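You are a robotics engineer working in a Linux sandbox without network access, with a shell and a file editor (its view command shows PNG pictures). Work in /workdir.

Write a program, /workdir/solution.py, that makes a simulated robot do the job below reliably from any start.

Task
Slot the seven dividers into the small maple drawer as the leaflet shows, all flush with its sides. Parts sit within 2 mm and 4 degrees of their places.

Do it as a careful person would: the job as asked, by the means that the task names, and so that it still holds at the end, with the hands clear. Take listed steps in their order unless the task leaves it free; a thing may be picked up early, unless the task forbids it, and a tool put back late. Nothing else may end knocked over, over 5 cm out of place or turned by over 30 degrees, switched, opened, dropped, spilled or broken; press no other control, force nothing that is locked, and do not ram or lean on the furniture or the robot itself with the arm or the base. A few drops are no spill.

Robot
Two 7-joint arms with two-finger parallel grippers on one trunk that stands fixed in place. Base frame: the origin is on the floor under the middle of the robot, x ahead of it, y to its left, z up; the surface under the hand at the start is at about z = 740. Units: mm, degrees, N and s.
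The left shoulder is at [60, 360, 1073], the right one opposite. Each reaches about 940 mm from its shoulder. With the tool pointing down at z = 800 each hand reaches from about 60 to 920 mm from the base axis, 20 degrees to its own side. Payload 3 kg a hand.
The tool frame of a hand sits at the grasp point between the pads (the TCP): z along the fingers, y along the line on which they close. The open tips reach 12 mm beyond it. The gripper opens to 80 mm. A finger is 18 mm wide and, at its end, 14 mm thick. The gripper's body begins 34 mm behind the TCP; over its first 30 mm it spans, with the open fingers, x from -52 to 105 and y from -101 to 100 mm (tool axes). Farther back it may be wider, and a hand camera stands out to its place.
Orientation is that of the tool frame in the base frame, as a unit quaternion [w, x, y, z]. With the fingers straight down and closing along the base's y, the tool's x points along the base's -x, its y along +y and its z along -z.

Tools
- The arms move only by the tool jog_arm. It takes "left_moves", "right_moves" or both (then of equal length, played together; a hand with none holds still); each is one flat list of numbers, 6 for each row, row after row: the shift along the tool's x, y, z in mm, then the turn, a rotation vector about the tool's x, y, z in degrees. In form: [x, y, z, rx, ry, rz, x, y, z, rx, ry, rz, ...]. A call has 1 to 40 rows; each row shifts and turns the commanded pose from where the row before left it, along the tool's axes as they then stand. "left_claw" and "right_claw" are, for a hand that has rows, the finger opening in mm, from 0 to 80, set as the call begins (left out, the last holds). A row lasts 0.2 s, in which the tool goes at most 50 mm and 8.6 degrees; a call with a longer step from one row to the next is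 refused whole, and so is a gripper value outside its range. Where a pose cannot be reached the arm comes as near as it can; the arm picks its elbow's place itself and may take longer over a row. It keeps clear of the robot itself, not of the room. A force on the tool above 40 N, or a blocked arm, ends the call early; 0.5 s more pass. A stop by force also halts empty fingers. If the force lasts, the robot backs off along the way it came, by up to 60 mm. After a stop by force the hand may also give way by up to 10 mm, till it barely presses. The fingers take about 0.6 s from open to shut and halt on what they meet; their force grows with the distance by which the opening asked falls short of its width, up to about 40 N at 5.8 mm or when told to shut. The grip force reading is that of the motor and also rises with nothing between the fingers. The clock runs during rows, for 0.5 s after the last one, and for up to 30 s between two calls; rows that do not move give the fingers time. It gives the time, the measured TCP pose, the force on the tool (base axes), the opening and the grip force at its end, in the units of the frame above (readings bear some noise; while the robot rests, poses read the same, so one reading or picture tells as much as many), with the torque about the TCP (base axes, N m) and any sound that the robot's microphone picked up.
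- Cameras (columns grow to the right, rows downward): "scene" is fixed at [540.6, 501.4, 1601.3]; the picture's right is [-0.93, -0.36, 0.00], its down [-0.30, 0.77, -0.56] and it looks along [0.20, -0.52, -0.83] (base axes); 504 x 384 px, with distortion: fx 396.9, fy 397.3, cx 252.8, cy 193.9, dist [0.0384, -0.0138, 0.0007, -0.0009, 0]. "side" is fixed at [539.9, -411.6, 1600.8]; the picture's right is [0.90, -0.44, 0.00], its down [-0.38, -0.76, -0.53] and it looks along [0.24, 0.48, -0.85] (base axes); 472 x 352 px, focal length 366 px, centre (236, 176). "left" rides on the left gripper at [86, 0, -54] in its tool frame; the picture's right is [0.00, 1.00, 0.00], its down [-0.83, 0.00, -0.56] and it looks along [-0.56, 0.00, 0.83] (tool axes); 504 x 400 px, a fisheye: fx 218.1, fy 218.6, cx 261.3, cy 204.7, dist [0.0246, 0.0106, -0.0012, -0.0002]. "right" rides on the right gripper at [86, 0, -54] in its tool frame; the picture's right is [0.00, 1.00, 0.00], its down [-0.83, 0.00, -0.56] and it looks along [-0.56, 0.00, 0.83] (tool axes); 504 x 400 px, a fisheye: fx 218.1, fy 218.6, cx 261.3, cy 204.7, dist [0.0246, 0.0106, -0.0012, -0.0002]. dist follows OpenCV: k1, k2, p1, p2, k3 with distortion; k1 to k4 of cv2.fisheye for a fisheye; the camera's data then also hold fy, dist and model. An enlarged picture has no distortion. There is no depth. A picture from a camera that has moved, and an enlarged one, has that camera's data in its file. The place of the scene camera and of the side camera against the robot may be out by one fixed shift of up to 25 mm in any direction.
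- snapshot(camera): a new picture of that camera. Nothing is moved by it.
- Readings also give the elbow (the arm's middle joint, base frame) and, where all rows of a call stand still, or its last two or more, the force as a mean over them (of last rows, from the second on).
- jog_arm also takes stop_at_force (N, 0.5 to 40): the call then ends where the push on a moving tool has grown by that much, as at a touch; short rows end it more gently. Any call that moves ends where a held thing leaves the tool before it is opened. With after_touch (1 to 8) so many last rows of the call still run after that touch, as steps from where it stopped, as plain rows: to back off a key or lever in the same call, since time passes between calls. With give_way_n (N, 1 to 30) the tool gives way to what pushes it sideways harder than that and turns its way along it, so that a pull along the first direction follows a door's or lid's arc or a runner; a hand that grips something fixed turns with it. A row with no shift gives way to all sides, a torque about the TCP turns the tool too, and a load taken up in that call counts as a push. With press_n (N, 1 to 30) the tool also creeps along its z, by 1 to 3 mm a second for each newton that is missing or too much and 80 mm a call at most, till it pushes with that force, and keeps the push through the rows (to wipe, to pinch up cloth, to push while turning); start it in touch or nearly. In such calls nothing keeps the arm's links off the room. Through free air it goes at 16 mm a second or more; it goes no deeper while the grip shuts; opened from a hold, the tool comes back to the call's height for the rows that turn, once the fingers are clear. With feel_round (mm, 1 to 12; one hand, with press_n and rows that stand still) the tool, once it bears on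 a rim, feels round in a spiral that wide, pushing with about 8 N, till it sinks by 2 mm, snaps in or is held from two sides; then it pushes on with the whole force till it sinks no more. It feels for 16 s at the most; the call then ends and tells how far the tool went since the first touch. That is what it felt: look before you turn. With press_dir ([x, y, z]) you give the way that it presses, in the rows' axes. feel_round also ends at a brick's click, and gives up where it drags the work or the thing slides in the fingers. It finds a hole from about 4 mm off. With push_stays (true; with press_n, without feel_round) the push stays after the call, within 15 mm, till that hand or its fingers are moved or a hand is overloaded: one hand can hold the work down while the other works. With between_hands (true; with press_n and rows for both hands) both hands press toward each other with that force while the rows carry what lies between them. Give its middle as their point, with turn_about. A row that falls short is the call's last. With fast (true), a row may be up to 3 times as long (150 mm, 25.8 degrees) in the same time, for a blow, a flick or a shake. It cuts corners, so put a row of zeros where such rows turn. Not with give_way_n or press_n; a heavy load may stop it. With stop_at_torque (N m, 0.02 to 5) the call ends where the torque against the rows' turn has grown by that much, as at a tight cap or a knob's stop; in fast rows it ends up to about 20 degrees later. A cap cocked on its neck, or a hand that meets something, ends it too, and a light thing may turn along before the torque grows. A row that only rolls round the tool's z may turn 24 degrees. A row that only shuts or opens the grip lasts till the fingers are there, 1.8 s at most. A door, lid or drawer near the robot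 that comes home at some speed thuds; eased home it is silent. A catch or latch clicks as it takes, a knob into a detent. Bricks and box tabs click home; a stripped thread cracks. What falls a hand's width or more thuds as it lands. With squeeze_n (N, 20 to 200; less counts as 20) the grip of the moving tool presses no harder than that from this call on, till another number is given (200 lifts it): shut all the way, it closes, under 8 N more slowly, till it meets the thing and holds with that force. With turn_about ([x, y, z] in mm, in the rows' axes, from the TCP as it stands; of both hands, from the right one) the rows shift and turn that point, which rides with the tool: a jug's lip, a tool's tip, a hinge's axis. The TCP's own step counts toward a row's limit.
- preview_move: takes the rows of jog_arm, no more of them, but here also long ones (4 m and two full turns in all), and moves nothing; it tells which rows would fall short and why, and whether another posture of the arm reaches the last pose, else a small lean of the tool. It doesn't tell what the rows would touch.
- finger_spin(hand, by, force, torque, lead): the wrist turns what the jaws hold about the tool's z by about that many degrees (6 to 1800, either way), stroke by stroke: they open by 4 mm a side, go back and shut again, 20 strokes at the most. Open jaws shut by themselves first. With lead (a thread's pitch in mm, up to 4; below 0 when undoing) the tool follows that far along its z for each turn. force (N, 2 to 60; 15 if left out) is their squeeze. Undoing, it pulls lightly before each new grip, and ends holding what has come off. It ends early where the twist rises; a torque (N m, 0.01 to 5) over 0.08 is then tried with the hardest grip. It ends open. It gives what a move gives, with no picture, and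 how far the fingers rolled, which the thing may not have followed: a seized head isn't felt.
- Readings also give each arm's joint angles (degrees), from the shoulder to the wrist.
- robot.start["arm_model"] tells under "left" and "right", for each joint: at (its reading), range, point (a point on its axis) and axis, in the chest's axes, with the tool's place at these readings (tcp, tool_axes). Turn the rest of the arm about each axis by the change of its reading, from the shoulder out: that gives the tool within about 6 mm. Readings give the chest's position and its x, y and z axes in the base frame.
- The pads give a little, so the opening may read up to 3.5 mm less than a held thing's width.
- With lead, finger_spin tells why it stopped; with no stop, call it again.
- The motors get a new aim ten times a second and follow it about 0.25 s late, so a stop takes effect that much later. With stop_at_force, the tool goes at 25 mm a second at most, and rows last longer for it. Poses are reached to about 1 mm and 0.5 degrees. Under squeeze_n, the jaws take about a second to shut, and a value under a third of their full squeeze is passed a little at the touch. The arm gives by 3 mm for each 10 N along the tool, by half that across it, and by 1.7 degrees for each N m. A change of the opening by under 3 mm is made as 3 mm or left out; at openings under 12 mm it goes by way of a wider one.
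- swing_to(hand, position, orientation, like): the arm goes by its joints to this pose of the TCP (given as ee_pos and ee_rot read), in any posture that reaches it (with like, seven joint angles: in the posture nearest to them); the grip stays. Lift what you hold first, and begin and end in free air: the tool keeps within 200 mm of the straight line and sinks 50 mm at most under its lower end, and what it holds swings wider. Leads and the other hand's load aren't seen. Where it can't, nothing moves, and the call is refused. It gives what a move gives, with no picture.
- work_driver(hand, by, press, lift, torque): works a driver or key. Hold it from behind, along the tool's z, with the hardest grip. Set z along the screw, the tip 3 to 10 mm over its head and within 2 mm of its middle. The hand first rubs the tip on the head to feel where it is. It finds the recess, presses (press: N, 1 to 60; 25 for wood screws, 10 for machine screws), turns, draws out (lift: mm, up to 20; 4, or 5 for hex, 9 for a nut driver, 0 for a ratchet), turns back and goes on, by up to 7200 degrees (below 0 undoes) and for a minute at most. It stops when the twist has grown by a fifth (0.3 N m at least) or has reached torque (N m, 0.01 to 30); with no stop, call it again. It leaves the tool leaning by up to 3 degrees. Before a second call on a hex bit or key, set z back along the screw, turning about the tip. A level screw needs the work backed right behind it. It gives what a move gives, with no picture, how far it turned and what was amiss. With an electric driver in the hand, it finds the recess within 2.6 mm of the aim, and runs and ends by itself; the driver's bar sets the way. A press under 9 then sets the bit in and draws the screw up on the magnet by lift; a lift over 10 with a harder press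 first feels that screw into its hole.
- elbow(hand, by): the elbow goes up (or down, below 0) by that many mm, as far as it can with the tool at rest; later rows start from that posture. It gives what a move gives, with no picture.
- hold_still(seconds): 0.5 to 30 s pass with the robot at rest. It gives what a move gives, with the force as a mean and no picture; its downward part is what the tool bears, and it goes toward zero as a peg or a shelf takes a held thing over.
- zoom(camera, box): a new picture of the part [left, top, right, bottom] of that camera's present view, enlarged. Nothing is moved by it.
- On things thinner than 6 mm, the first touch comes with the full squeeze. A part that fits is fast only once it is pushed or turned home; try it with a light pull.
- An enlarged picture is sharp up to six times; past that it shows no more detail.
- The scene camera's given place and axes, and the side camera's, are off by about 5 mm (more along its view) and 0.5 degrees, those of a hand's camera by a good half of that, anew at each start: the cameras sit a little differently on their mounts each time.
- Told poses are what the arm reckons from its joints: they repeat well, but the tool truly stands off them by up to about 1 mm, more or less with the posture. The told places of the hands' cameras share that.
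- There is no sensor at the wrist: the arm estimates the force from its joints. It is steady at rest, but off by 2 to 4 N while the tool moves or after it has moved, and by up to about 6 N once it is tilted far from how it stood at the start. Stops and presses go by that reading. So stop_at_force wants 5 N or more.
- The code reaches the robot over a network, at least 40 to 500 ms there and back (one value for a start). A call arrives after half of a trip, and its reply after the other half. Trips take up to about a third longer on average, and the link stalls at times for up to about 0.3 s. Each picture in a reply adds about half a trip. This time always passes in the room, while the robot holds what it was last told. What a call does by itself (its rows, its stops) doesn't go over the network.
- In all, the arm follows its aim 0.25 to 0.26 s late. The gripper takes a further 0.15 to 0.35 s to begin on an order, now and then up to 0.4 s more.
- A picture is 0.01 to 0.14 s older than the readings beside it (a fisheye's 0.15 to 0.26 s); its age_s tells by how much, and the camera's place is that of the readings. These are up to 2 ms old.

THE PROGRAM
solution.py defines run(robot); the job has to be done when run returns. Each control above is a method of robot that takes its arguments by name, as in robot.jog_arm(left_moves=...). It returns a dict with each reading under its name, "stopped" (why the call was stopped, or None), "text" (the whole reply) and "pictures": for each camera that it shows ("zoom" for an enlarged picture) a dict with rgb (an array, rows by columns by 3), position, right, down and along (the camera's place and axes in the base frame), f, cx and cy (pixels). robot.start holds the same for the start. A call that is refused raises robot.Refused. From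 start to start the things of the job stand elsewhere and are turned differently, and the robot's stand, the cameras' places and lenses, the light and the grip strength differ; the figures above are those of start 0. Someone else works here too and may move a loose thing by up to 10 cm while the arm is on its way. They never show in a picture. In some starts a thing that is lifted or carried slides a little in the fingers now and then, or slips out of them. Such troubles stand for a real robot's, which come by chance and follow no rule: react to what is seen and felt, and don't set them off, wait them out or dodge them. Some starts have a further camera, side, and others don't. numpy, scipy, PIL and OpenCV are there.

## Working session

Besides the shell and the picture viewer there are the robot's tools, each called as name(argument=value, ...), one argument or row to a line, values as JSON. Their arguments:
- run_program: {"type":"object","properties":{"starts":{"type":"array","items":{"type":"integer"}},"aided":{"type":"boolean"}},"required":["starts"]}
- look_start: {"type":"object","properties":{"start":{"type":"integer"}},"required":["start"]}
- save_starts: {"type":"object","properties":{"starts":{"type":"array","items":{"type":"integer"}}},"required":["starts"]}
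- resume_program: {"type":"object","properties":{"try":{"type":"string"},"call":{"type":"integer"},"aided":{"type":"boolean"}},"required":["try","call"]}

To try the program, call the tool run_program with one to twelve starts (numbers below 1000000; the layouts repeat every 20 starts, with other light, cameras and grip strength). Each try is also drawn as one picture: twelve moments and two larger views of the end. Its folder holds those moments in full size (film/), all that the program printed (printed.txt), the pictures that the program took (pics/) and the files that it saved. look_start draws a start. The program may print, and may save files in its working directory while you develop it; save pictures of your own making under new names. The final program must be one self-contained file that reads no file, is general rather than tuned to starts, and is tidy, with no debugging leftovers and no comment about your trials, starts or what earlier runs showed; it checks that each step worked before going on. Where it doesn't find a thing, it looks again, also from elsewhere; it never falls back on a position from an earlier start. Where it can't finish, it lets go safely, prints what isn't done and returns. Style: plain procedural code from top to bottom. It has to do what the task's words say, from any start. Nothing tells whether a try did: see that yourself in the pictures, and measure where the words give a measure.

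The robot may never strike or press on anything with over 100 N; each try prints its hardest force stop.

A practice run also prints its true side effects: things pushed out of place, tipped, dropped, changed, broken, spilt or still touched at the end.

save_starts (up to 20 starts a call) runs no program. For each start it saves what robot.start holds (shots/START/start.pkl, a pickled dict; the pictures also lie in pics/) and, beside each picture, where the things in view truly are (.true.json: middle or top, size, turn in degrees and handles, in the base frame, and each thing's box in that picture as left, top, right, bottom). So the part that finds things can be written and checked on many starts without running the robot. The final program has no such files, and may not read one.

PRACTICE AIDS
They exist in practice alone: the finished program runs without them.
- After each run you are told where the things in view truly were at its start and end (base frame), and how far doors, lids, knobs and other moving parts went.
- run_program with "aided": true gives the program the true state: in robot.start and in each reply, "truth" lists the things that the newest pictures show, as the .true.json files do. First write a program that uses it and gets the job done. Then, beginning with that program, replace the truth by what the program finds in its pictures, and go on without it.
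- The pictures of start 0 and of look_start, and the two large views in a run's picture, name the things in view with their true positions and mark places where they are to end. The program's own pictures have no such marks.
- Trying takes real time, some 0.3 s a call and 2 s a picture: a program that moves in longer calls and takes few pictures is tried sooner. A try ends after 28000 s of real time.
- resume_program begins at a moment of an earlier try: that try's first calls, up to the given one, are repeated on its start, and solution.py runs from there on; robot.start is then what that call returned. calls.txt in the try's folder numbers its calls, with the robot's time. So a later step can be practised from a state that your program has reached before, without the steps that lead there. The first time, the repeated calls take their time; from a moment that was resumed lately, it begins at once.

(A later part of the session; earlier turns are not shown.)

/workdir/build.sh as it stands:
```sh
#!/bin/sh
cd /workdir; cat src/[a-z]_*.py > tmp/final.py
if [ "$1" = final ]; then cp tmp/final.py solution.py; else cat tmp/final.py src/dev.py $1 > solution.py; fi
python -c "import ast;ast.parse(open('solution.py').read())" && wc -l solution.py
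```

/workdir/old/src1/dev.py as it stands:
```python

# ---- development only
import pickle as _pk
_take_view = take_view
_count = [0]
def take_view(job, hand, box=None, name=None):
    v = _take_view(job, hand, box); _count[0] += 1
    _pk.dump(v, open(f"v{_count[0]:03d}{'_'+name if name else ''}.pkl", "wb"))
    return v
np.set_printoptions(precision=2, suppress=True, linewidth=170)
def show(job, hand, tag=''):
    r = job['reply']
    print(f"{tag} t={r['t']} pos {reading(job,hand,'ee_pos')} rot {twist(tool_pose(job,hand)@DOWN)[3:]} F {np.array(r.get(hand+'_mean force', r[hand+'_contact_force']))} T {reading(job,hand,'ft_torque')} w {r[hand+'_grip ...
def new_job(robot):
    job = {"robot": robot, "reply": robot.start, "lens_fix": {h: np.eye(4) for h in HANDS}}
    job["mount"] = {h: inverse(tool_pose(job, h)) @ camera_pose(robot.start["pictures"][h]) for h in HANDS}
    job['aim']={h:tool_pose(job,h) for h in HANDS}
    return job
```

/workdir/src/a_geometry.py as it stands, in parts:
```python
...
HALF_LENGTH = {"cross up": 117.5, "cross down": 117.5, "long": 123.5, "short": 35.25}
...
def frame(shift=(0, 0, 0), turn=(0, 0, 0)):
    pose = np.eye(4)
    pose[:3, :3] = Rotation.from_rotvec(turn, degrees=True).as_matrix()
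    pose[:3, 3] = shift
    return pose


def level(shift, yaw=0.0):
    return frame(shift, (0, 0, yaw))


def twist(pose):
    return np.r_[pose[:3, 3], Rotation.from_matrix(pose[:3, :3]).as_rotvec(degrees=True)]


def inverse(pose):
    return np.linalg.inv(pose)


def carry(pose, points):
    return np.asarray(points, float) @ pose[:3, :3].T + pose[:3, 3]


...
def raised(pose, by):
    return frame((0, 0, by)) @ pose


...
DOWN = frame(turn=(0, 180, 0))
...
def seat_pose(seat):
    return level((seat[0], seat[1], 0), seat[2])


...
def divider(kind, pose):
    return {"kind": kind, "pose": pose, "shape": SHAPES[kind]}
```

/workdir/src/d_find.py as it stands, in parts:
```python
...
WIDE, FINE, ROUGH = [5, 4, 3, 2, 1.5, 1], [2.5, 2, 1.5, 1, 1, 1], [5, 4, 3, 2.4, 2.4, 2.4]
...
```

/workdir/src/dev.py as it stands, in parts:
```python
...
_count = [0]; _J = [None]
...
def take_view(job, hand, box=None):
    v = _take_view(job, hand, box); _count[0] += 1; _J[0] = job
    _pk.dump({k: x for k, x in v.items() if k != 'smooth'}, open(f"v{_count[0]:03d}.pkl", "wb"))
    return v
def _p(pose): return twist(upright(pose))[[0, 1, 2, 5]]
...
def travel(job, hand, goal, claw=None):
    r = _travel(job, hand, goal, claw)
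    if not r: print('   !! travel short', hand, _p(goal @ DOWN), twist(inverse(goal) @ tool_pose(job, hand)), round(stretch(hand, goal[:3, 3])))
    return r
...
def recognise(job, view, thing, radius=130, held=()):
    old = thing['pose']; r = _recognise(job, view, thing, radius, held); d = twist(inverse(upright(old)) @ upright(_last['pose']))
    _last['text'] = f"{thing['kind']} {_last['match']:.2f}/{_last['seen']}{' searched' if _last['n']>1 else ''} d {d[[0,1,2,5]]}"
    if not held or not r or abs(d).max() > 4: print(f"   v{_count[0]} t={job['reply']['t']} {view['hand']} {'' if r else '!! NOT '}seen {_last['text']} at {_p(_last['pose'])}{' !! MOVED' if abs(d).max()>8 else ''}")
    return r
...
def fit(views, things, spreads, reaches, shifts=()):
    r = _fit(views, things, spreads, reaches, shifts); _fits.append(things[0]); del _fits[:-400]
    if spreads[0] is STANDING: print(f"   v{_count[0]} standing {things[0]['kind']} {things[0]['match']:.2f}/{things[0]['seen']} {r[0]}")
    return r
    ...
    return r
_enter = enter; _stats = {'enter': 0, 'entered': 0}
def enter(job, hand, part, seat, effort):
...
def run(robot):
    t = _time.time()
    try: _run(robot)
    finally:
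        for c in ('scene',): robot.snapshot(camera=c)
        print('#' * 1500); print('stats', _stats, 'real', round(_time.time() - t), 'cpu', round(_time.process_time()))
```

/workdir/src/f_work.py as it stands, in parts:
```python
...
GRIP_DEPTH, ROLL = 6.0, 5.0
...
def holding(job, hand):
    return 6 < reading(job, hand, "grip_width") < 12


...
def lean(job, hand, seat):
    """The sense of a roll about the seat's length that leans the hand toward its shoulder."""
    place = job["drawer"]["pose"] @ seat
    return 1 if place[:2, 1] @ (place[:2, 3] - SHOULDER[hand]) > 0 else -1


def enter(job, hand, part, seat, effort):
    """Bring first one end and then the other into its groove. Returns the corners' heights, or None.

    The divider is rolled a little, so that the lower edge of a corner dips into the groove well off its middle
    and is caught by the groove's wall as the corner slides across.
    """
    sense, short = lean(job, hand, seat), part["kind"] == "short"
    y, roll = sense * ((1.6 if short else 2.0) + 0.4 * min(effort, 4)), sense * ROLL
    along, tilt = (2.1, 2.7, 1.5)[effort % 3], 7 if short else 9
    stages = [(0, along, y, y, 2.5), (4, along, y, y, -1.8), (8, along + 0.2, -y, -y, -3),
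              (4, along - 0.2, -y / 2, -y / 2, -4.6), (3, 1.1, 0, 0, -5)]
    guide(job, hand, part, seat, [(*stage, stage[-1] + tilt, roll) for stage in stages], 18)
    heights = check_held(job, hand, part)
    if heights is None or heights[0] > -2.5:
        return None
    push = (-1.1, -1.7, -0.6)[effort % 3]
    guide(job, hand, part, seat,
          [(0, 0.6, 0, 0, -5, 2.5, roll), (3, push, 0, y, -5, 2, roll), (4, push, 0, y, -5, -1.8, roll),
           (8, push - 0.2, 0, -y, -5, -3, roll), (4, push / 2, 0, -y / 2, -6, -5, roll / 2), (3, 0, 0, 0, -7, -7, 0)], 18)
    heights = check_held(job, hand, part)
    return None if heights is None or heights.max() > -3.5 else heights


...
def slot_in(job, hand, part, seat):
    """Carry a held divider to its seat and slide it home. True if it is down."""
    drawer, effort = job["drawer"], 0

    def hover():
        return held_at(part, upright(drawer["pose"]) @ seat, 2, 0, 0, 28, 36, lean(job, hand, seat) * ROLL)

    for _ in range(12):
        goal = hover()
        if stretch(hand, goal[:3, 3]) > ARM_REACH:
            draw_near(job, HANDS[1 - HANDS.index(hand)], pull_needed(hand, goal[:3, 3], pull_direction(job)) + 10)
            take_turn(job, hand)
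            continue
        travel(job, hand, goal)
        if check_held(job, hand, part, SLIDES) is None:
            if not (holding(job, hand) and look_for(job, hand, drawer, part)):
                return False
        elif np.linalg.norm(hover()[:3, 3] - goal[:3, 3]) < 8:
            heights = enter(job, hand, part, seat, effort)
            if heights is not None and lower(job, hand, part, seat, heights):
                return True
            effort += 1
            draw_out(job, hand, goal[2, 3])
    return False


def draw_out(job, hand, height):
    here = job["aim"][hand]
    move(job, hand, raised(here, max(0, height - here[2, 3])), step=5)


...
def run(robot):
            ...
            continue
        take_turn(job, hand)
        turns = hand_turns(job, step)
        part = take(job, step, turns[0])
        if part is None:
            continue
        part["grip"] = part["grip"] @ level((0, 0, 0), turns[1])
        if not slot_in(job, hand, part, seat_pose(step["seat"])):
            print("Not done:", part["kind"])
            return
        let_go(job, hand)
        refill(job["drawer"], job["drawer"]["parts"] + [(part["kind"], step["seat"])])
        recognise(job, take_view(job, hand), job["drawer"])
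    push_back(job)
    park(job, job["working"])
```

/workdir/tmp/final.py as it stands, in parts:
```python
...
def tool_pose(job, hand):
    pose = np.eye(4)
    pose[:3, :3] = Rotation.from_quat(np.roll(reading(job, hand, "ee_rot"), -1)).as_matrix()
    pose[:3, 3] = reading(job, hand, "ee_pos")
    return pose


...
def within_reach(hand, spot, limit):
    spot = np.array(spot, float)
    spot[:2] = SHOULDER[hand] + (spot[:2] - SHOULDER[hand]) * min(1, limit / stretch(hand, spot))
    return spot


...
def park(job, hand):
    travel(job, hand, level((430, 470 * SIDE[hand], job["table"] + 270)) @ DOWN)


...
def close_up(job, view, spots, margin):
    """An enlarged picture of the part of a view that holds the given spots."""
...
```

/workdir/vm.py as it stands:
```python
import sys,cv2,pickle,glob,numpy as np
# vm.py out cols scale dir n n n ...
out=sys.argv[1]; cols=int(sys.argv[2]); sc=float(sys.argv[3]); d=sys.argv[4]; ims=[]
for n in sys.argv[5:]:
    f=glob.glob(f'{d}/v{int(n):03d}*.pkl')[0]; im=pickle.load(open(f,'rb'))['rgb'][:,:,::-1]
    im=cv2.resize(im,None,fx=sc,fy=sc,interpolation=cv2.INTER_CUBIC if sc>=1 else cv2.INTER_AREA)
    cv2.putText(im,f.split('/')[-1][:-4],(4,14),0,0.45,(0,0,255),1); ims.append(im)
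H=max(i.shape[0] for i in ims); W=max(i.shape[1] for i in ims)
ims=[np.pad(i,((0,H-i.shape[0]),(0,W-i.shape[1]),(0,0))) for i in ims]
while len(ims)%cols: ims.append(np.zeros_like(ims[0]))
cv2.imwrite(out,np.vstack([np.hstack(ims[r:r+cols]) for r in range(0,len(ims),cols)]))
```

View /workdir/runs/011_start0/film.png

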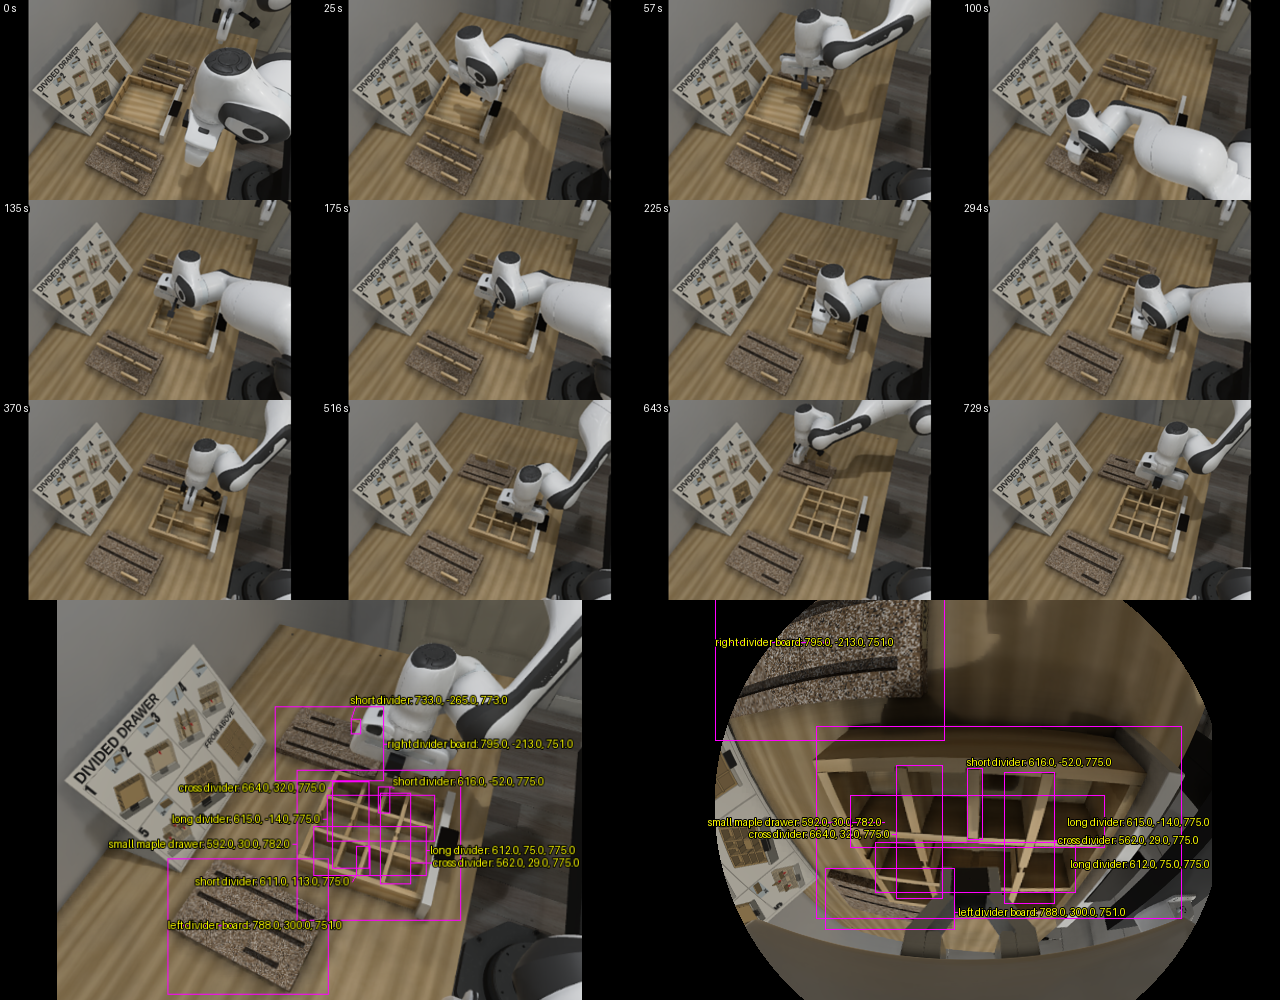

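```bash
cd /workdir && grep -B4 -A2 'entry failed' runs/011_start0/printed.txt | cut -c1-230; echo; grep -A22 "cross down', (0, 55" runs/011_start0/printed.txt | cut -c1-230; sed -n 1,16p runs/011_start0/printed.txt | cut -c1-200;  sed -n 6,20p runs/011_start19/printed.txt | cut -c1-200; python vm.py tmp/a.png 4 0.9 runs/011_start0 110 111 116 117 162 163 184 185
```

```text
   H v24 t=127.0 x 1.3 y [-1.2  0.4] z [30.2 36.5] F [ 0.7 -0.8 -2.5] | grip [ 0.25  0.32  6.01 -0.24  0.35] m 0.89 s 1.04 | drawer 0.82/878 d [-0.03  0.29 -0.1  -0.03] | miss [-0.1  0.1 -0.8  0.1  0.   0. ]
   -- injected [-0.08  0.59 -0.16  0.05 -0.47]
     v26 t=135.4 x 2.9 y [ 2.1 -0.5] z [-4.3  4.3] F [ 3.5  2.2 -1.1] | grip [ 0.28  0.37  6.03 -0.28  0.17] m 0.89 s 1.10 | drawer 0.80/708 d [-0.03 -0.56  0.17 -0.05] | miss [ 1.3 -0.4 -0.9  0.2  0.2  0.3]
     v28 t=141.8 x 1.0 y [0.2 1.5] z [-8.3 -0.8] F [-3.4 -1.2  0. ] | grip [0.49 0.32 6.04 1.53 0.35] m 0.86 s 0.81 | drawer 0.81/735 d [ 0.12 -1.06 -0.   -0.22] | miss [-1.8 -0.3 -2.6 -0.   0.3 -0.1]
   !! entry failed cross up 0
   H v30 t=146.8 x 4.6 y [-2.8  1.1] z [26.1 39.6] F [ 1.6 -1.6 -2. ] | grip [0.56 0.25 5.95 1.69 0.34] m 0.89 s 0.90 | drawer 0.81/872 d [-0.23  0.42 -0.1  -0.  ] | miss [ 0.3  0.3 -0.3 -0.1 -0.2 -0. ]
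   -- injected [ 0.25  0.07 -0.31  0.29 -0.2 ]

== t=412.6 right ('cross down', (0, 55, 0)) -> (-51.0, 0, 90) turn 0 pull 0 cpu 46
   v102 t=416.9 right seen board 0.83/317 d [-0.05  0.2   0.12  0.01] at [ 795.11 -212.05  799.91   -2.51]
   v103 standing cross down 0.94/215 [ 0.01  0.14  0.45 -0.23 -0.02  0.02]
   taken 8.6 40.1 [-0.55  0.    5.85  0.    0.19  0.  ]
   H v105 t=430.9 x 2.9 y [ 1.2 -0.1] z [28.9 35.6] F [-1.9  0.7  0. ] | grip [-0.18  0.97  5.89  0.46 -0.08] m 0.89 s 0.71 !! SLID | drawer 0.79/1311 d [-0.44 -0.88 -0.3   0.03] | miss [ 0.1 -0.2 -0.  -0.1 -0.   0.2]
   -- injected [ 0.01  0.02  0.46 -0.35  0.32]
     v107 t=439.1 x 1.0 y [0.3 1.1] z [-5.   4.3] F [-1.7 -1.   2.4] | grip [-0.2   0.97  5.95  0.94  0.05] m 0.91 s 0.73 | drawer 0.82/1102 d [-0.   -0.11  0.23  0.02] | miss [-0.1  0.4 -0.4 -0.  -0.3 -0. ]
     v109 t=445.6 x 0.2 y [0.1 0.4] z [-8.  -5.7] F [-2.2 -0.8  0.6] | grip [-0.28  0.98  5.98  0.58 -0.28] m 0.90 s 0.78 | drawer 0.80/1093 d [-0.1   0.01  0.18 -0.01] | miss [ 0.1  0.1 -0.3  0.1  0.1 -0.2]
   H v111 t=450.7 x 3.0 y [ 1.2 -0.1] z [29.2 36.4] F [-2.1 -0.1  0.8] | grip [-0.26  0.99  5.98  0.42 -0.24] m 0.89 s 0.74 | drawer 0.79/1307 d [ 0.09  0.05 -0.39  0.01] | miss [ 0.1 -0.2 -0.4 -0.   0.  -0. ]
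   -- injected [ 0.18  0.52 -0.56  0.3  -0.31]
     v113 t=459.1 x 1.1 y [0.5 0.5] z [-4.2  3.3] F [-1.4 -0.3  1.2] | grip [-0.24  0.97  5.97  0.74  0.06] m 0.90 s 0.72 | drawer 0.81/1109 d [ 0.    0.14  0.21 -0.01] | miss [-0.2  0.2 -0.3 -0.3  0.1  0.1]
     v115 t=465.6 x 0.8 y [0.5 0.2] z [-7.4 -5.8] F [-2.6  2.  -1. ] | grip [-0.25  0.96  5.97  0.34  0.12] m 0.89 s 0.78 | drawer 0.79/1094 d [-0.03 -0.12 -0.    0.01] | miss [-0.   0.3 -0.4  0.  -0.  -0.1]
   H v117 t=470.7 x 3.7 y [ 0.1 -0. ] z [22.2 30. ] F [-1.8 -0.4  0.5] | grip [ 0.06  0.96 -0.74  0.15 -0.04] m 0.87 s 0.55 !! SLID | drawer 0.79/1307 d [ 0.    0.26 -0.28 -0.01] | miss [-0.1 -0.1 -0.2 -0.1  0.1 -0.1]
   -- injected [-0.42  0.64  0.65  0.38 -0.03]
     v119 t=478.7 x 1.4 y [0.5 1.1] z [-5.   4.4] F [-1.4 -0.6  1. ] | grip [ 0.06  0.92 -0.74  0.11  0.17] m 0.87 s 0.60 | drawer 0.80/1152 d [-0.03 -0.56  0.34 -0.  ] | miss [-0.   0.  -0.3 -0.1 -0.1  0.1]
     v121 t=485.2 x 0.4 y [0.6 0.6] z [-7.1 -5. ] F [1.3 1.5 1.5] | grip [-0.01  0.95 -0.75  0.08 -0.05] m 0.91 s 0.65 | drawer 0.80/1133 d [-0.19  0.21 -0.17  0.01] | miss [-0.5  0.1 -0.6  0.1 -0.3 -0.2]
   H v123 t=490.1 x 4.3 y [0.3 0.3] z [21.2 30.4] F [-2.  -1.2  1.6] | grip [-0.04  0.97 -0.76  0.08 -0.03] m 0.86 s 0.62 | drawer 0.79/1313 d [ 0.2   0.09 -0.09 -0.02] | miss [-0.2  0.1 -0.1 -0.1 -0.2 -0.1]
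     v125 t=497.8 x 1.2 y [-0.  -0.7] z [-5.4  4.3] F [-1.4  0.1  1.8] | grip [ 0.06  0.95 -0.72  0.27 -0.01] m 0.85 s 0.59 | drawer 0.79/1155 d [ 0.04 -0.31  0.19  0.02] | miss [ 0.4 -0.4 -0.1  0.1 -0.2  0.3]
     v127 t=504.4 x 0.4 y [0.1 0.2] z [-8.5 -6.7] F [-0.6 -1.3  0.2] | grip [ 0.01  0.93 -0.73  0.19 -0.21] m 0.91 s 0.66 | drawer 0.79/1128 d [-0.14 -0.04 -0.    0.03] | miss [ 0.1  0.2  0.6  0.1 -0.2 -0.2]
     v129 t=515.6 x 0.7 y [-0.1  0.1] z [-55.6 -55.3] F [-0.9  0.9  3.5] | grip [-0.01  0.94 -0.7   0.19 -0.08] m 0.99 s 0.83 | drawer 0.75/715 d [ 0.02 -0.23  0.21 -0.04] | miss [-0.5 -0.  -1.7  0.   0.2  0.1]
   v130 t=520.6 right seen drawer 0.79/1423 d [ 0.24  0.1  -0.38  0.02] at [614.19  28.89 802.17   0.9 ]
== t=525.7 left ('short', (-60, 55, 0)) -> (0, 82.25, -90) turn 0 pull 0 cpu 58
   v131 t=529.6 left seen board 0.64/247 searched d [ 0.61 -0.13 -0.69  0.11] at [787.59 300.25 799.68  -4.22]
   v1 sight 0.74/863 [816.41  33.29 803.72   1.66]
   v2 sight 0.55/965 [817.18  31.25 801.07   1.94]
   v3 sight 0.75/783 [818.15  34.44 806.26   1.73]
   v4 sight 0.82/1018 [814.95  42.74 805.13   1.68]
   v5 sight 0.81/1132 [824.56  33.29 805.86   1.69]
calibrate left [ 4.22  0.54  5.43 -0.36  0.21  0.05] (array([821.25,  39.35, 801.87,   1.74]), np.float64(0.78))
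   v6 t=29.7 left seen board 0.71/609 searched d [-34.16  -8.97   1.04  -4.25] at [787.09 300.38 799.9   -4.25] !! MOVED
   v7 sight 0.69/778 [822.2   37.41 799.57   1.65]
   v8 sight 0.80/987 [823.69  37.79 800.43   1.7 ]
   v9 sight 0.77/720 [821.62  38.9  799.38   1.81]
   v10 sight 0.76/965 [822.35  40.17 799.56   1.57]
   v11 sight 0.75/1055 [821.33  38.   799.42   1.73]
calibrate right [ 0.81 -0.14 -2.62 -0.12 -0.    0.09] (array([821.61,  38.95, 802.03,   1.64]), np.float64(0.75))
   v12 t=61.9 right seen board 0.73/669 searched d [-26.51  18.42   0.67  -2.55] at [ 795.09 -212.63  799.7    -2.55] !! MOVED
== shove left (-103, 0, -3, 0) [-204.92   -5.86   -0.  ]
   v13 t=71.0 left seen drawer 0.81/732 d [-0.29  0.31  0.14  0.11] at [821.31  39.25 802.16   1.74]
calibrate left [-2.57  2.04  7.41 -0.28 -0.19  0.04] (array([624.79,  -9.81, 803.  ,   1.33]), np.float64(0.79))
   v6 t=30.1 left seen board 0.69/601 searched d [-46.64  -4.1    0.94  -6.87] at [578.15 256.09 800.94  -6.87] !! MOVED
   v7 sight 0.78/1135 [623.93  -9.89 801.82   1.38]
   v8 sight 0.56/973 [626.86  -7.01 800.     1.14]
   v9 sight 0.84/1136 [623.86  -9.94 801.16   1.47]
   v10 sight 0.84/1075 [624.52 -10.01 801.08   1.39]
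   v11 sight 0.76/1166 [624.64  -9.55 801.95   1.43]
   v12 sight 0.69/1051 [623.57  -9.96 801.11   1.35]
   v13 sight 0.82/971 [625.28 -10.12 801.86   1.64]
   v14 sight 0.83/1136 [623.68  -9.97 801.17   1.46]
   v15 sight 0.85/1074 [624.27 -10.12 801.07   1.4 ]
   v16 sight 0.77/1171 [624.8   -9.72 801.74   1.45]
calibrate right [ 0.13 -0.18 -1.83 -0.39 -0.03 -0.26] (array([624.44, -10.03, 803.49,   1.68]), np.float64(0.8))
   v17 t=88.4 right seen board 0.72/671 searched d [-29.39  15.19   0.74   0.19] at [ 595.05 -264.83  801.23    0.19] !! MOVED
== t=92.2 left ('cross up', (0, -55, 0)) -> (51.0, 0, 90) turn 0 pull 0 cpu 18
```

View /workdir/tmp/a.png

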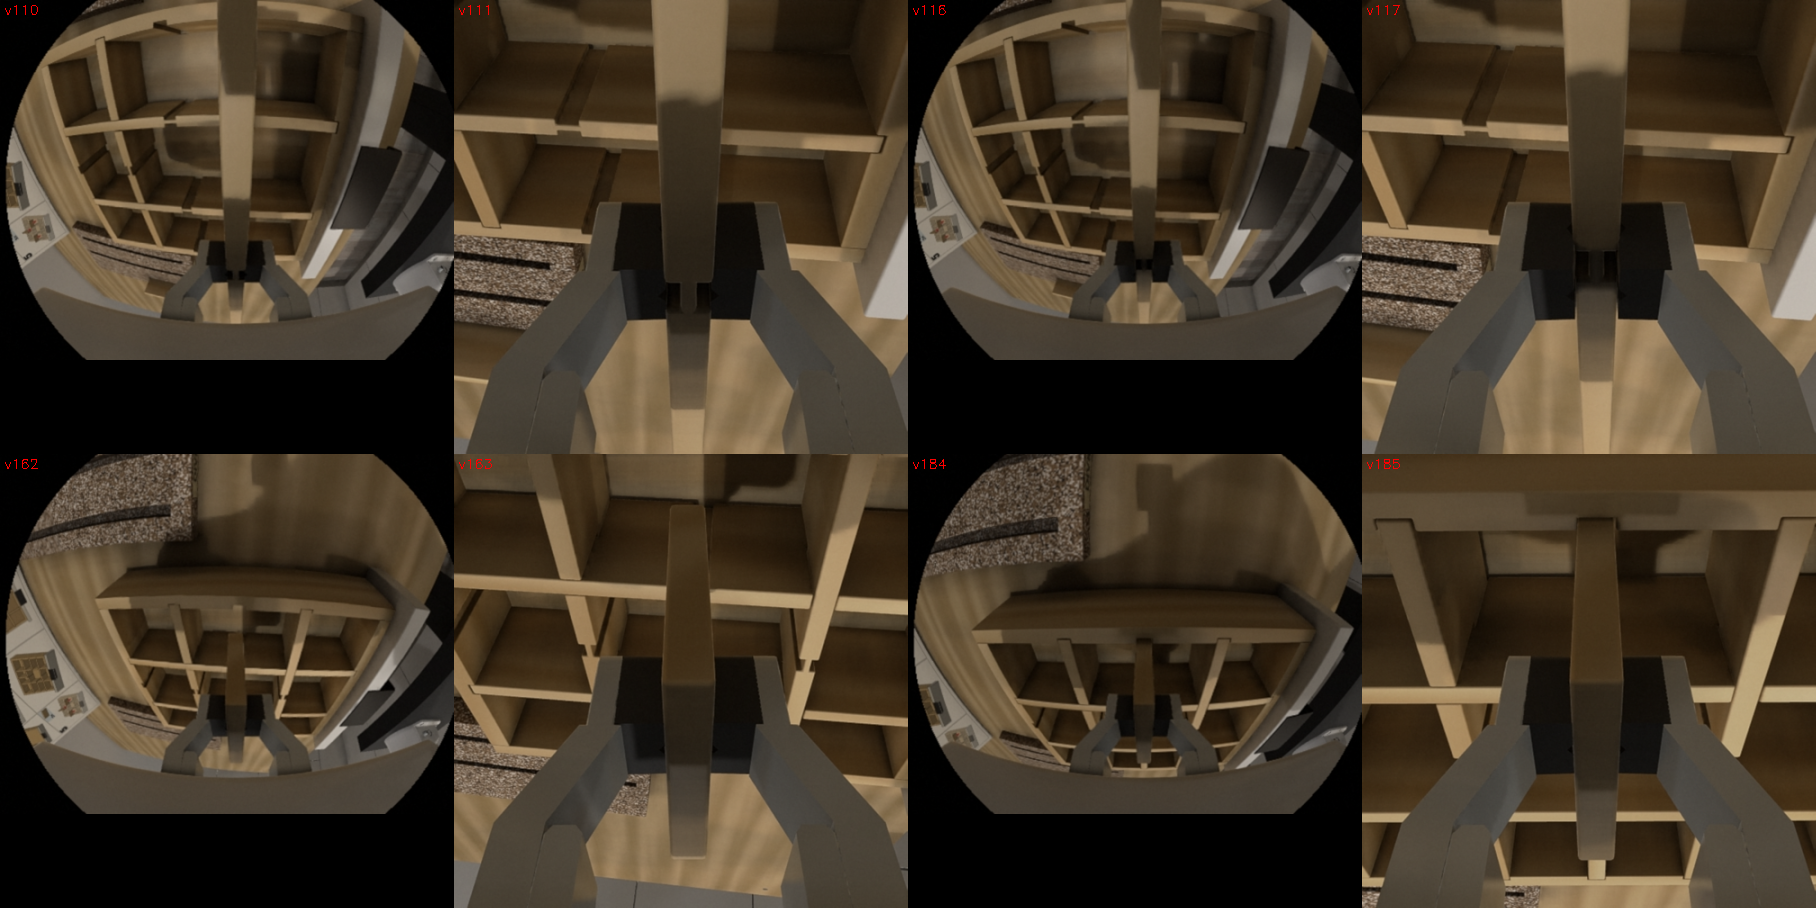

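```bash
cd /workdir && python - <<'E'
p='src/f_work.py'; s=open(p).read()
s=s.replace('''    y, roll = sense * ((1.6 if short else 2.0) + 0.4 * min(effort, 4)), sense * ROLL
    along, tilt = (2.1, 2.7, 1.5)[effort % 3], 7 if short else 9
    stages = [(0, along, y, y, 2.5), (4, along, y, y, -1.8), (8, along + 0.2, -y, -y, -3),
              (4, along - 0.2, -y / 2, -y / 2, -4.6), (3, 1.1, 0, 0, -5)]''','''    start, end = sense * (np.array([1.6, -2.4]) + np.array([0.4, -0.4]) * min(effort, 4))
    along, tilt, roll = (1.7, 2.4, 1.1)[effort % 3], 7 if short else 9, sense * ROLL
    dip = 0.8 if short else 1
    stages = [(0, along, start, start, 2.5), (4, along, start, start, -1.8 * dip), (8, along + 0.2, end, end, -3 * dip),
              (4, along, end / 2, end / 2, -4.6), (3, 1.1, 0, 0, -5)]''')
s=s.replace('''          [(0, 0.6, 0, 0, -5, 2.5, roll), (3, push, 0, y, -5, 2, roll), (4, push, 0, y, -5, -1.8, roll),
           (8, push - 0.2, 0, -y, -5, -3, roll), (4, push / 2, 0, -y / 2, -6, -5, roll / 2), (3, 0, 0, 0, -7, -7, 0)], 18)''','''          [(0, 0.6, 0, 0, -5, 2.5, roll), (3, push, 0, start, -5, 2, roll), (4, push, 0, start, -5, -1.8 * dip, roll),
           (8, push - 0.2, 0, end, -5, -3 * dip, roll), (4, push / 2, 0, end / 2, -6, -5, roll / 2),
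           (3, 0, 0, 0, -7, -7, 0)], 18)''')
s=s.replace('''    for _ in range(12):
        goal = hover()
''','''    for _ in range(12):
        goal = hover()
        if not holding(job, hand):
            break
''')
s=s.replace('''            effort += 1
            draw_out(job, hand, goal[2, 3])''','''            effort += 1
            if holding(job, hand):
                draw_out(job, hand, goal[2, 3])''')
s=s.replace('''            print("Not done:", part["kind"])
            return
''','''            if not survey(job, hand, part, step):
                print("Not done:", part["kind"])
                return
''')
s=s.replace('''        recognise(job, take_view(job, hand), job["drawer"])
    push_back''','''        look_aside(job, hand, step)
    push_back''')
open(p,'w').write(s)
p='src/dev.py'; s=open(p).read()
s=s.replace("print('#' * 1500); print('stats'","print('#' * 1900); print('stats'")
s=s.replace("_enter = enter; _stats = {'enter': 0, 'entered': 0}","_enter = enter; _stats = {'enter': 0, 'entered': 0}")
s+='''def _dump(job, name, **more): _pk.dump({**{k: v for k, v in job.items() if k not in ('robot', 'reply')}, **more}, open(f"{name}{_count[0]:03d}.pkl", "wb"))
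'''
open(p,'w').write(s)
E
cat > src/x7.py <<'E'
def look_aside(job, hand, step):
    place = job['drawer']['pose'] @ seat_pose(step['seat']); s = lean(job, hand, seat_pose(step['seat']))
    travel(job, hand, frame(-s * 70 * place[:3, 1]) @ job['aim'][hand])
    v = take_view(job, hand); recognise(job, v, job['drawer']); L = HALF_LENGTH[step['part'][0]]
    close_up(job, v, carry(place, [[-L, 0, 0], [L, 0, 0]]), 14); _dump(job, 's', step=step)
def survey(job, hand, part, step):
    lost = tool_pose(job, hand); print('!! LOST', holding(job, hand), _p(lost @ DOWN), 'seat', _p(job['drawer']['pose'] @ seat_pose(step['seat'])), job['reply']['text'][-300:])
    _stats['lost'] = _stats.get('lost', []) + [(part['kind'], job['reply']['t'], round(lost[2, 3] - job['drawer']['pose'][2, 3]))]
    if holding(job, hand): return False
    _dump(job, 'L', step=step, part=part, lost=lost, hand=hand)
    travel(job, hand, raised(lost, job['table'] + 220 - lost[2, 3]), claw=30)
    x, y = lost[:2, 3]; views = []
    for dx, dy, yaw in ((-150, 0, 0), (-40, 110, 0), (-40, -110, 0), (40, 60, -75), (40, -60, 75)):
        travel(job, hand, level(within_reach(hand, (x + dx, y + dy, job['table'] + 210), 750), yaw) @ DOWN); views.append(take_view(job, hand))
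    t = divider(part['kind'], job['drawer']['pose'] @ seat_pose(step['seat']))
    fit(views, [t, job['drawer']], [[.3, .3, 1, .1, .5, .1]], FINE); print('   seated?', t['match'], t['seen'], twist(inverse(job['drawer']['pose'] @ seat_pose(step['seat'])) @ t['pose']))
    if t['match'] < 0.55: park(job, hand)
    return t['match'] > 0.55
E
./build.sh src/x7.py
```

```text
1028 solution.py
```

run_program(
  starts=[20,21,22,23,24,25,26,27,28,29,30,32],
)

```text
start 20: the program ran to its end; ended at 507 s after 236 calls; force stops 0; side effects: none; picture: runs/012_start20/film.png
truly, at the start (base frame, mm): small maple drawer middle [800.0, 38.0, 782.0], turned -88.0 degrees; cross divider middle [783.0, 245.0, 773.0], turned -4.0 degrees; long divider middle [788.0, 300.0, 773.0], turned -4.0 degrees; long divider middle [795.0, -213.0, 773.0], turned -2.0 degrees; cross divider middle [797.0, -158.0, 773.0], turned -2.0 degrees; short divider middle [732.0, 359.0, 773.0], turned -4.0 degrees; short divider middle [733.0, -265.0, 773.0], turned -2.0 degrees; short divider middle [853.0, -270.0, 773.0], turned -2.0 degrees; left divider board middle [788.0, 300.0, 751.0], turned -94.0 degrees; right divider board middle [795.0, -213.0, 751.0], turned -92.0 degrees
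truly, at the end (base frame, mm): small maple drawer middle [785.0, 38.0, 782.0], turned -88.0 degrees; cross divider middle [857.0, 41.0, 775.0], turned -88.0 degrees; long divider middle [804.0, 84.0, 775.0], turned 2.0 degrees; long divider middle [808.0, -6.0, 775.0], turned 2.0 degrees; cross divider middle [755.0, 37.0, 775.0], turned 92.0 degrees; short divider middle [803.0, 122.0, 775.0], turned -87.0 degrees; short divider middle [895.0, 43.0, 775.0], turned 3.0 degrees; short divider middle [810.0, -43.0, 775.0], turned 92.0 degrees
 5.79 -0.04  0.04] m 0.88 s 0.99 | drawer 0.74/649 d [-0.06  0.36 -0.2  -0.11] | miss [-0.   0.4 -2.1 -0.1 -0.2  0.2]
   v97 t=473.9 right seen drawer 0.81/1028 d [-0.13 -0.32  0.18  0.09] at [617.55  33.3  803.21   2.52]
== shove left (-192, 0, 14, 0) [190.79   6.73  -0.  ]
   v99 t=484.1 left seen drawer 0.74/825 d [ 0.28 -0.51  0.4  -0.01] at [617.85  32.8  803.61   2.51]
   v100 t=502.0 left seen drawer 0.75/1098 d [-2.36  0.31  0.24  0.02] at [806.24  39.73 803.85   2.53]
   shoved True [-14.39  -0.23   0.  ] [806.24  39.73 803.85   2.53]
##################################################################################################################################################################################################################################################################################################################################################################################################################################################################################################################################################################################################################################################################################################################################################################################################################################################################################################################################################################################################################################################################################################################################################################################################################################################################################################################################################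##########################################################################################################################################################################################################################################################################################################################################################################################################################################################################################################################################################################################################################
stats {'enter': 7, 'entered': 7} real 676 cpu 36

start 21: the program ran to its end; ended at 424 s after 223 calls; force stops 0; side effects: none; picture: runs/012_start21/film.png
truly, at the start (base frame, mm): small maple drawer middle [587.0, -71.0, 782.0], turned -91.0 degrees; cross divider middle [569.0, 157.0, 773.0], turned -10.0 degrees; long divider middle [578.0, 211.0, 773.0], turned -10.0 degrees; long divider middle [595.0, -315.0, 773.0], turned 0.0 degrees; cross divider middle [595.0, -260.0, 773.0], turned 0.0 degrees; short divider middle [529.0, 275.0, 773.0], turned -10.0 degrees; short divider middle [535.0, -370.0, 773.0], turned 0.0 degrees; short divider middle [655.0, -370.0, 773.0], turned 0.0 degrees; right divider board middle [595.0, -315.0, 751.0], turned -90.0 degrees; left divider board middle [578.0, 211.0, 751.0], turned -100.0 degrees; drawer leaflet middle [861.0, -96.0, 873.0], turned -89.0 degrees
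truly, at the end (base frame, mm): 
4 -0.4  0.3 -0.1 -0.   0.2]
     v96 t=404.2 x 0.4 y [-0.1 -0. ] z [-7.4 -7.5] F [-0.7  0.2 -0.2] | grip [-0.09  0.85  6.18  0.43  0.05] m 0.87 s 0.84 | drawer 0.75/923 d [-0.09 -0.06 -0.06 -0.03] | miss [-0.  -0.1  0.4  0.  -0.  -0.1]
     v98 t=410.7 x -0.1 y [-0.6 -0.5] z [-54.8 -55.1] F [-0.3 -0.4  3.7] | grip [-0.52  0.82  6.07  0.09  0.03] m 0.94 s 1.12 | drawer 0.79/656 d [ 0.08  0.19 -0.08 -0.07] | miss [-0.4  0.6 -2.3 -0.1 -0.   0. ]
   v99 t=418.6 right seen drawer 0.85/959 d [ 0.19 -0.24  0.2   0.07] at [606.06 -69.28 804.05  -0.21]
#####################################################################################################################################################################################################################################################################################################################################################################################################################################################################################################################################################################################################################################################################################################################################################################################################################################################################################################################################################################################################################################################################################################################################################################################################################################################################################################################################################################################################################################################################################################################################################################################################################################################################################################################################################################################################################################################################################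#######################################################################################
stats {'enter': 7, 'entered': 7} real 625 cpu 39

start 22: the program ran to its end; ended at 445 s after 233 calls; force stops 0; side effects: none; picture: runs/012_start22/film.png
truly, at the start (base frame, mm): small maple drawer middle [681.0, -29.0, 782.0], turned -90.0 degrees; cross divider middle [695.0, 160.0, 773.0], turned 0.0 degrees; long divider middle [695.0, 215.0, 773.0], turned 0.0 degrees; long divider middle [685.0, -288.0, 773.0], turned -2.0 degrees; cross divider middle [687.0, -233.0, 773.0], turned -2.0 degrees; short divider middle [635.0, 270.0, 773.0], turned 0.0 degrees; short divider middle [623.0, -341.0, 773.0], turned -2.0 degrees; short divider middle [743.0, -346.0, 773.0], turned -2.0 degrees; left divider board middle [695.0, 215.0, 751.0], turned -90.0 degrees; right divider board middle [685.0, -288.0, 751.0], turned -92.0 degrees
truly, at the end (base frame, mm): small maple drawer middle [665.0, -28.0, 782.0], turned -90.0 degrees; cross divider middle [738.0, -28.0, 775.0], turned -90.0 degrees; long divider middle [686.0, 16.0, 775.0], turned 0.0 degrees; long divider middle [687.0, -73.0, 775.0], turned 0.0 degrees; cross divider middle [636.0, -29.0, 775.0], turned 90.0 degrees; short divider middle [686.0, 54.0, 775.0], turned -90.0 degrees; short divider middle [775.0, -28.0, 775.0], turned 0.0 degrees; short divider middle [687.0, -111.0, 775.0], turned 90.0 degrees; right divider board middle [685.0, -288.0, 751.0], turned -92.0 degrees; left divider board middle [695.0, 215.0, 751.0], turned -90.0 degrees
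  6.37  0.26  0.12] m 0.88 s 1.12 | drawer 0.79/651 d [ 0.05  0.61  0.02 -0.08] | miss [-0.3  0.7 -2.3 -0.  -0.1  0.3]
   v97 t=426.5 right seen drawer 0.86/964 d [-0.17 -0.45 -0.27  0.12] at [653.96 -29.75 803.51  -0.02]
== shove right (-192, 0, 14, 0) [35.7  -0.35 -0.  ]
   v99 t=431.0 right seen drawer 0.66/977 d [ 0.57  0.33  0.14 -0.05] at [654.53 -29.42 803.65  -0.06]
   v100 t=441.0 right seen drawer 0.71/1118 d [-2.84  0.54  0.29  0.33] at [687.34 -29.24 803.95   0.27]
   shoved True [-14.88   0.66   0.  ] [687.34 -29.24 803.95   0.27]
##########################################################################################################################################################################################################################################################################################################################################################################################################################################################################################################################################################################################################################################################################################################################################################################################################################################################################################################################################################################################################################################################################################################################################################################################################################################################################################################################################################################################################################################################################################################################################################################################################################################################################################################################################################################################################################################################################################################################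##################################################
stats {'enter': 7, 'entered': 7} real 623 cpu 38

start 23: the program ran to its end; ended at 491 s after 236 calls; force stops 0; side effects: none; picture: runs/012_start23/film.png
truly, at the start (base frame, mm): small maple drawer middle [734.0, 67.0, 782.0], turned -91.0 degrees; cross divider middle [742.0, 261.0, 773.0], turned -1.0 degrees; long divider middle [743.0, 316.0, 773.0], turned -1.0 degrees; long divider middle [736.0, -216.0, 773.0], turned -5.0 degrees; cross divider middle [741.0, -161.0, 773.0], turned -5.0 degrees; short divider middle [684.0, 372.0, 773.0], turned -1.0 degrees; short divider middle [671.0, -265.0, 773.0], turned -5.0 degrees; short divider middle [791.0, -277.0, 773.0], turned -5.0 degrees; left divider board middle [743.0, 316.0, 751.0], turned -91.0 degrees; right divider board middle [736.0, -216.0, 751.0], turned -95.0 degrees
truly, at the end (base frame, mm): 
2.7  -1.86  0.13] m 1.00 s 1.28 | drawer 0.74/668 d [-0.11  0.19 -0.16 -0.  ] | miss [-0.5  0.5 -2.  -0.1  0.1  0. ]
   v98 t=461.4 right seen drawer 0.81/1038 d [-0.15 -0.18 -0.07  0.01] at [537.41  67.4  802.85   0.58]
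== shove left (-192, 0, 14, 0) [146.1   -0.84  -0.  ]
   v100 t=471.0 left seen drawer 0.71/864 d [ 0.45 -1.04 -0.51 -0.17] at [537.88  66.37 802.34   0.41]
   v101 t=486.0 left seen drawer 0.74/1115 d [-1.55  0.53  0.43 -0.03] at [682.4   66.02 802.81   0.38]
   shoved True [-13.58   0.56   0.  ] [682.4   66.02 802.81   0.38]
############################################################################################################################################################################################################################################################################################################################################################################################################################################################################################################################################################################################################################################################################################################################################################################################################################################################################################################################################################################################################################################################################################################################################################################################################################################################################################################################################################################################################################################################################################################################################################################################################################################################################################################################################################################################################################################################################################################################################################################
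stats {'enter': 7, 'entered': 7} real 651 cpu 38

start 24: the program ran to its end; ended at 423 s after 218 calls; force stops 0; side effects: none; picture: runs/012_start24/film.png
truly, at the start (base frame, mm): small maple drawer middle [591.0, 137.0, 782.0], turned -86.0 degrees; cross divider middle [595.0, 369.0, 773.0], turned 6.0 degrees; long divider middle [590.0, 424.0, 773.0], turned 6.0 degrees; long divider middle [595.0, -123.0, 773.0], turned -5.0 degrees; cross divider middle [600.0, -68.0, 773.0], turned -5.0 degrees; short divider middle [524.0, 472.0, 773.0], turned 6.0 degrees; short divider middle [531.0, -173.0, 773.0], turned -5.0 degrees; short divider middle [650.0, -183.0, 773.0], turned -5.0 degrees; right divider board middle [595.0, -123.0, 751.0], turned -95.0 degrees; left divider board middle [590.0, 424.0, 751.0], turned -84.0 degrees; drawer leaflet middle [871.0, 142.0, 873.0], turned -90.0 degrees
truly, at the end (base frame, mm): small maple drawer middle [589.0, 136.0, 782.0], turned -86.0 degrees; cross divider middle [661.0, 142.0, 775.0], turned -86.0 degrees; long divider middle [607.0, 183.0, 775.0], turned 4.0 degrees; long divider middle [614.0, 93.0, 775.0], turned 4.0 degrees; cross divider middle [560.0, 134.0, 775.0], turned -86.0 degrees; short divider middle [699.0, 144.0, 775.0], turned 4.0 degrees; short divider middle [605.0, 220.0, 775.0], turned -86.0 degrees; short divider middle [616.0, 56.0, 775.0], turned 94.0 degrees; left divider board middle [590.0, 424.0, 751.0], turned -84.0 degrees
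[-0.4  0.7  0.1  0.3  0.1  0.2]
     v92 t=404.6 x -0.0 y [0.2 0.1] z [-6.8 -6.9] F [-1.2 -0.7  0.1] | grip [ 0.92  0.09  5.66  0.5  -0.01] m 0.94 s 0.95 | drawer 0.68/938 d [-0.02 -0.    0.21 -0.04] | miss [-0.1  0.1 -0.3  0.3  0.   0.2]
     v94 t=411.0 x -1.3 y [0.1 0. ] z [-54.5 -55.5] F [-0.5 -1.1  3.9] | grip [ 0.82  0.06  5.63 -0.64 -0.03] m 0.93 s 1.35 | drawer 0.77/660 d [ 0.17  0.06 -0.09 -0.04] | miss [-0.8  0.2 -2.1  0.1  0.2  0.1]
   v95 t=418.5 left seen drawer 0.80/969 d [-0.41 -0.24 -0.19  0.03] at [610.12 137.83 803.42   3.69]
##########################################################################################################################################################################################################################################################################################################################################################################################################################################################################################################################################################################################################################################################################################################################################################################################################################################################################################################################################################################################################################################################################################################################################################################################################################################################################################################################################################################################################################################################################################################################################################################################################################################################################################################################################################################################################################################################################################################################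##################################################
stats {'enter': 7, 'entered': 7} real 593 cpu 37

start 25: the program ran to its end; ended at 438 s after 234 calls; force stops 0; side effects: none; picture: runs/012_start25/film.png
truly, at the start (base frame, mm): small maple drawer middle [698.0, 51.0, 782.0], turned -87.0 degrees; cross divider middle [694.0, 259.0, 773.0], turned -1.0 degrees; long divider middle [694.0, 314.0, 773.0], turned -1.0 degrees; long divider middle [688.0, -209.0, 773.0], turned -3.0 degrees; cross divider middle [691.0, -154.0, 773.0], turned -3.0 degrees; short divider middle [635.0, 369.0, 773.0], turned -1.0 degrees; short divider middle [625.0, -260.0, 773.0], turned -3.0 degrees; short divider middle [745.0, -267.0, 773.0], turned -3.0 degrees; right divider board middle [688.0, -209.0, 751.0], turned -93.0 degrees; left divider board middle [694.0, 314.0, 751.0], turned -91.0 degrees
truly, at the end (base frame, mm): small maple drawer middle [683.0, 50.0, 782.0], turned -87.0 degrees; cross divider middle [756.0, 54.0, 775.0], turned -87.0 degrees; long divider middle [702.0, 96.0, 775.0], turned 3.0 degrees; long divider middle [707.0, 6.0, 775.0], turned 3.0 degrees; cross divider middle [654.0, 48.0, 775.0], turned 93.0 degrees; short divider middle [793.0, 56.0, 775.0], turned 4.0 degrees; short divider middle [700.0, 133.0, 775.0], turned 93.0 degrees; short divider middle [710.0, -32.0, 775.0], turned 93.0 degrees; left divider board middle [694.0, 314.0, 751.0], turned -91.0 degrees; right divider board middle [688.0, -208.0, 751.0], turned -93.0 degrees
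.31  6.2  -1.37 -0.18] m 0.93 s 1.02 | drawer 0.86/593 d [-0.64  0.21 -0.16 -0.03] | miss [-0.1  0.  -1.5 -0.1 -0.4  0. ]
   v97 t=418.9 left seen drawer 0.83/1049 d [ 0.27 -0.06 -0.32 -0.  ] at [648.89  48.87 802.16   3.42]
== shove left (-192, 0, 14, 0) [58.23  3.58 -0.  ]
   v99 t=423.2 left seen drawer 0.70/955 d [ 0.43 -0.99  1.39 -0.11] at [649.38  47.91 803.55   3.31]
   v100 t=433.8 left seen drawer 0.70/1104 d [-2.35 -0.9  -0.31 -0.17] at [705.35  50.47 803.21   3.14]
   shoved True [-14.24  -1.76   0.  ] [705.35  50.47 803.21   3.14]
##########################################################################################################################################################################################################################################################################################################################################################################################################################################################################################################################################################################################################################################################################################################################################################################################################################################################################################################################################################################################################################################################################################################################################################################################################################################################################################################################################################################################################################################################################################################################################################################################################################################################################################################################################################################################################################################################################################################################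##################################################
stats {'enter': 7, 'entered': 7} real 636 cpu 39

start 26: the program ran to its end; ended at 478 s after 234 calls; force stops 0; side effects: none; picture: runs/012_start26/film.png
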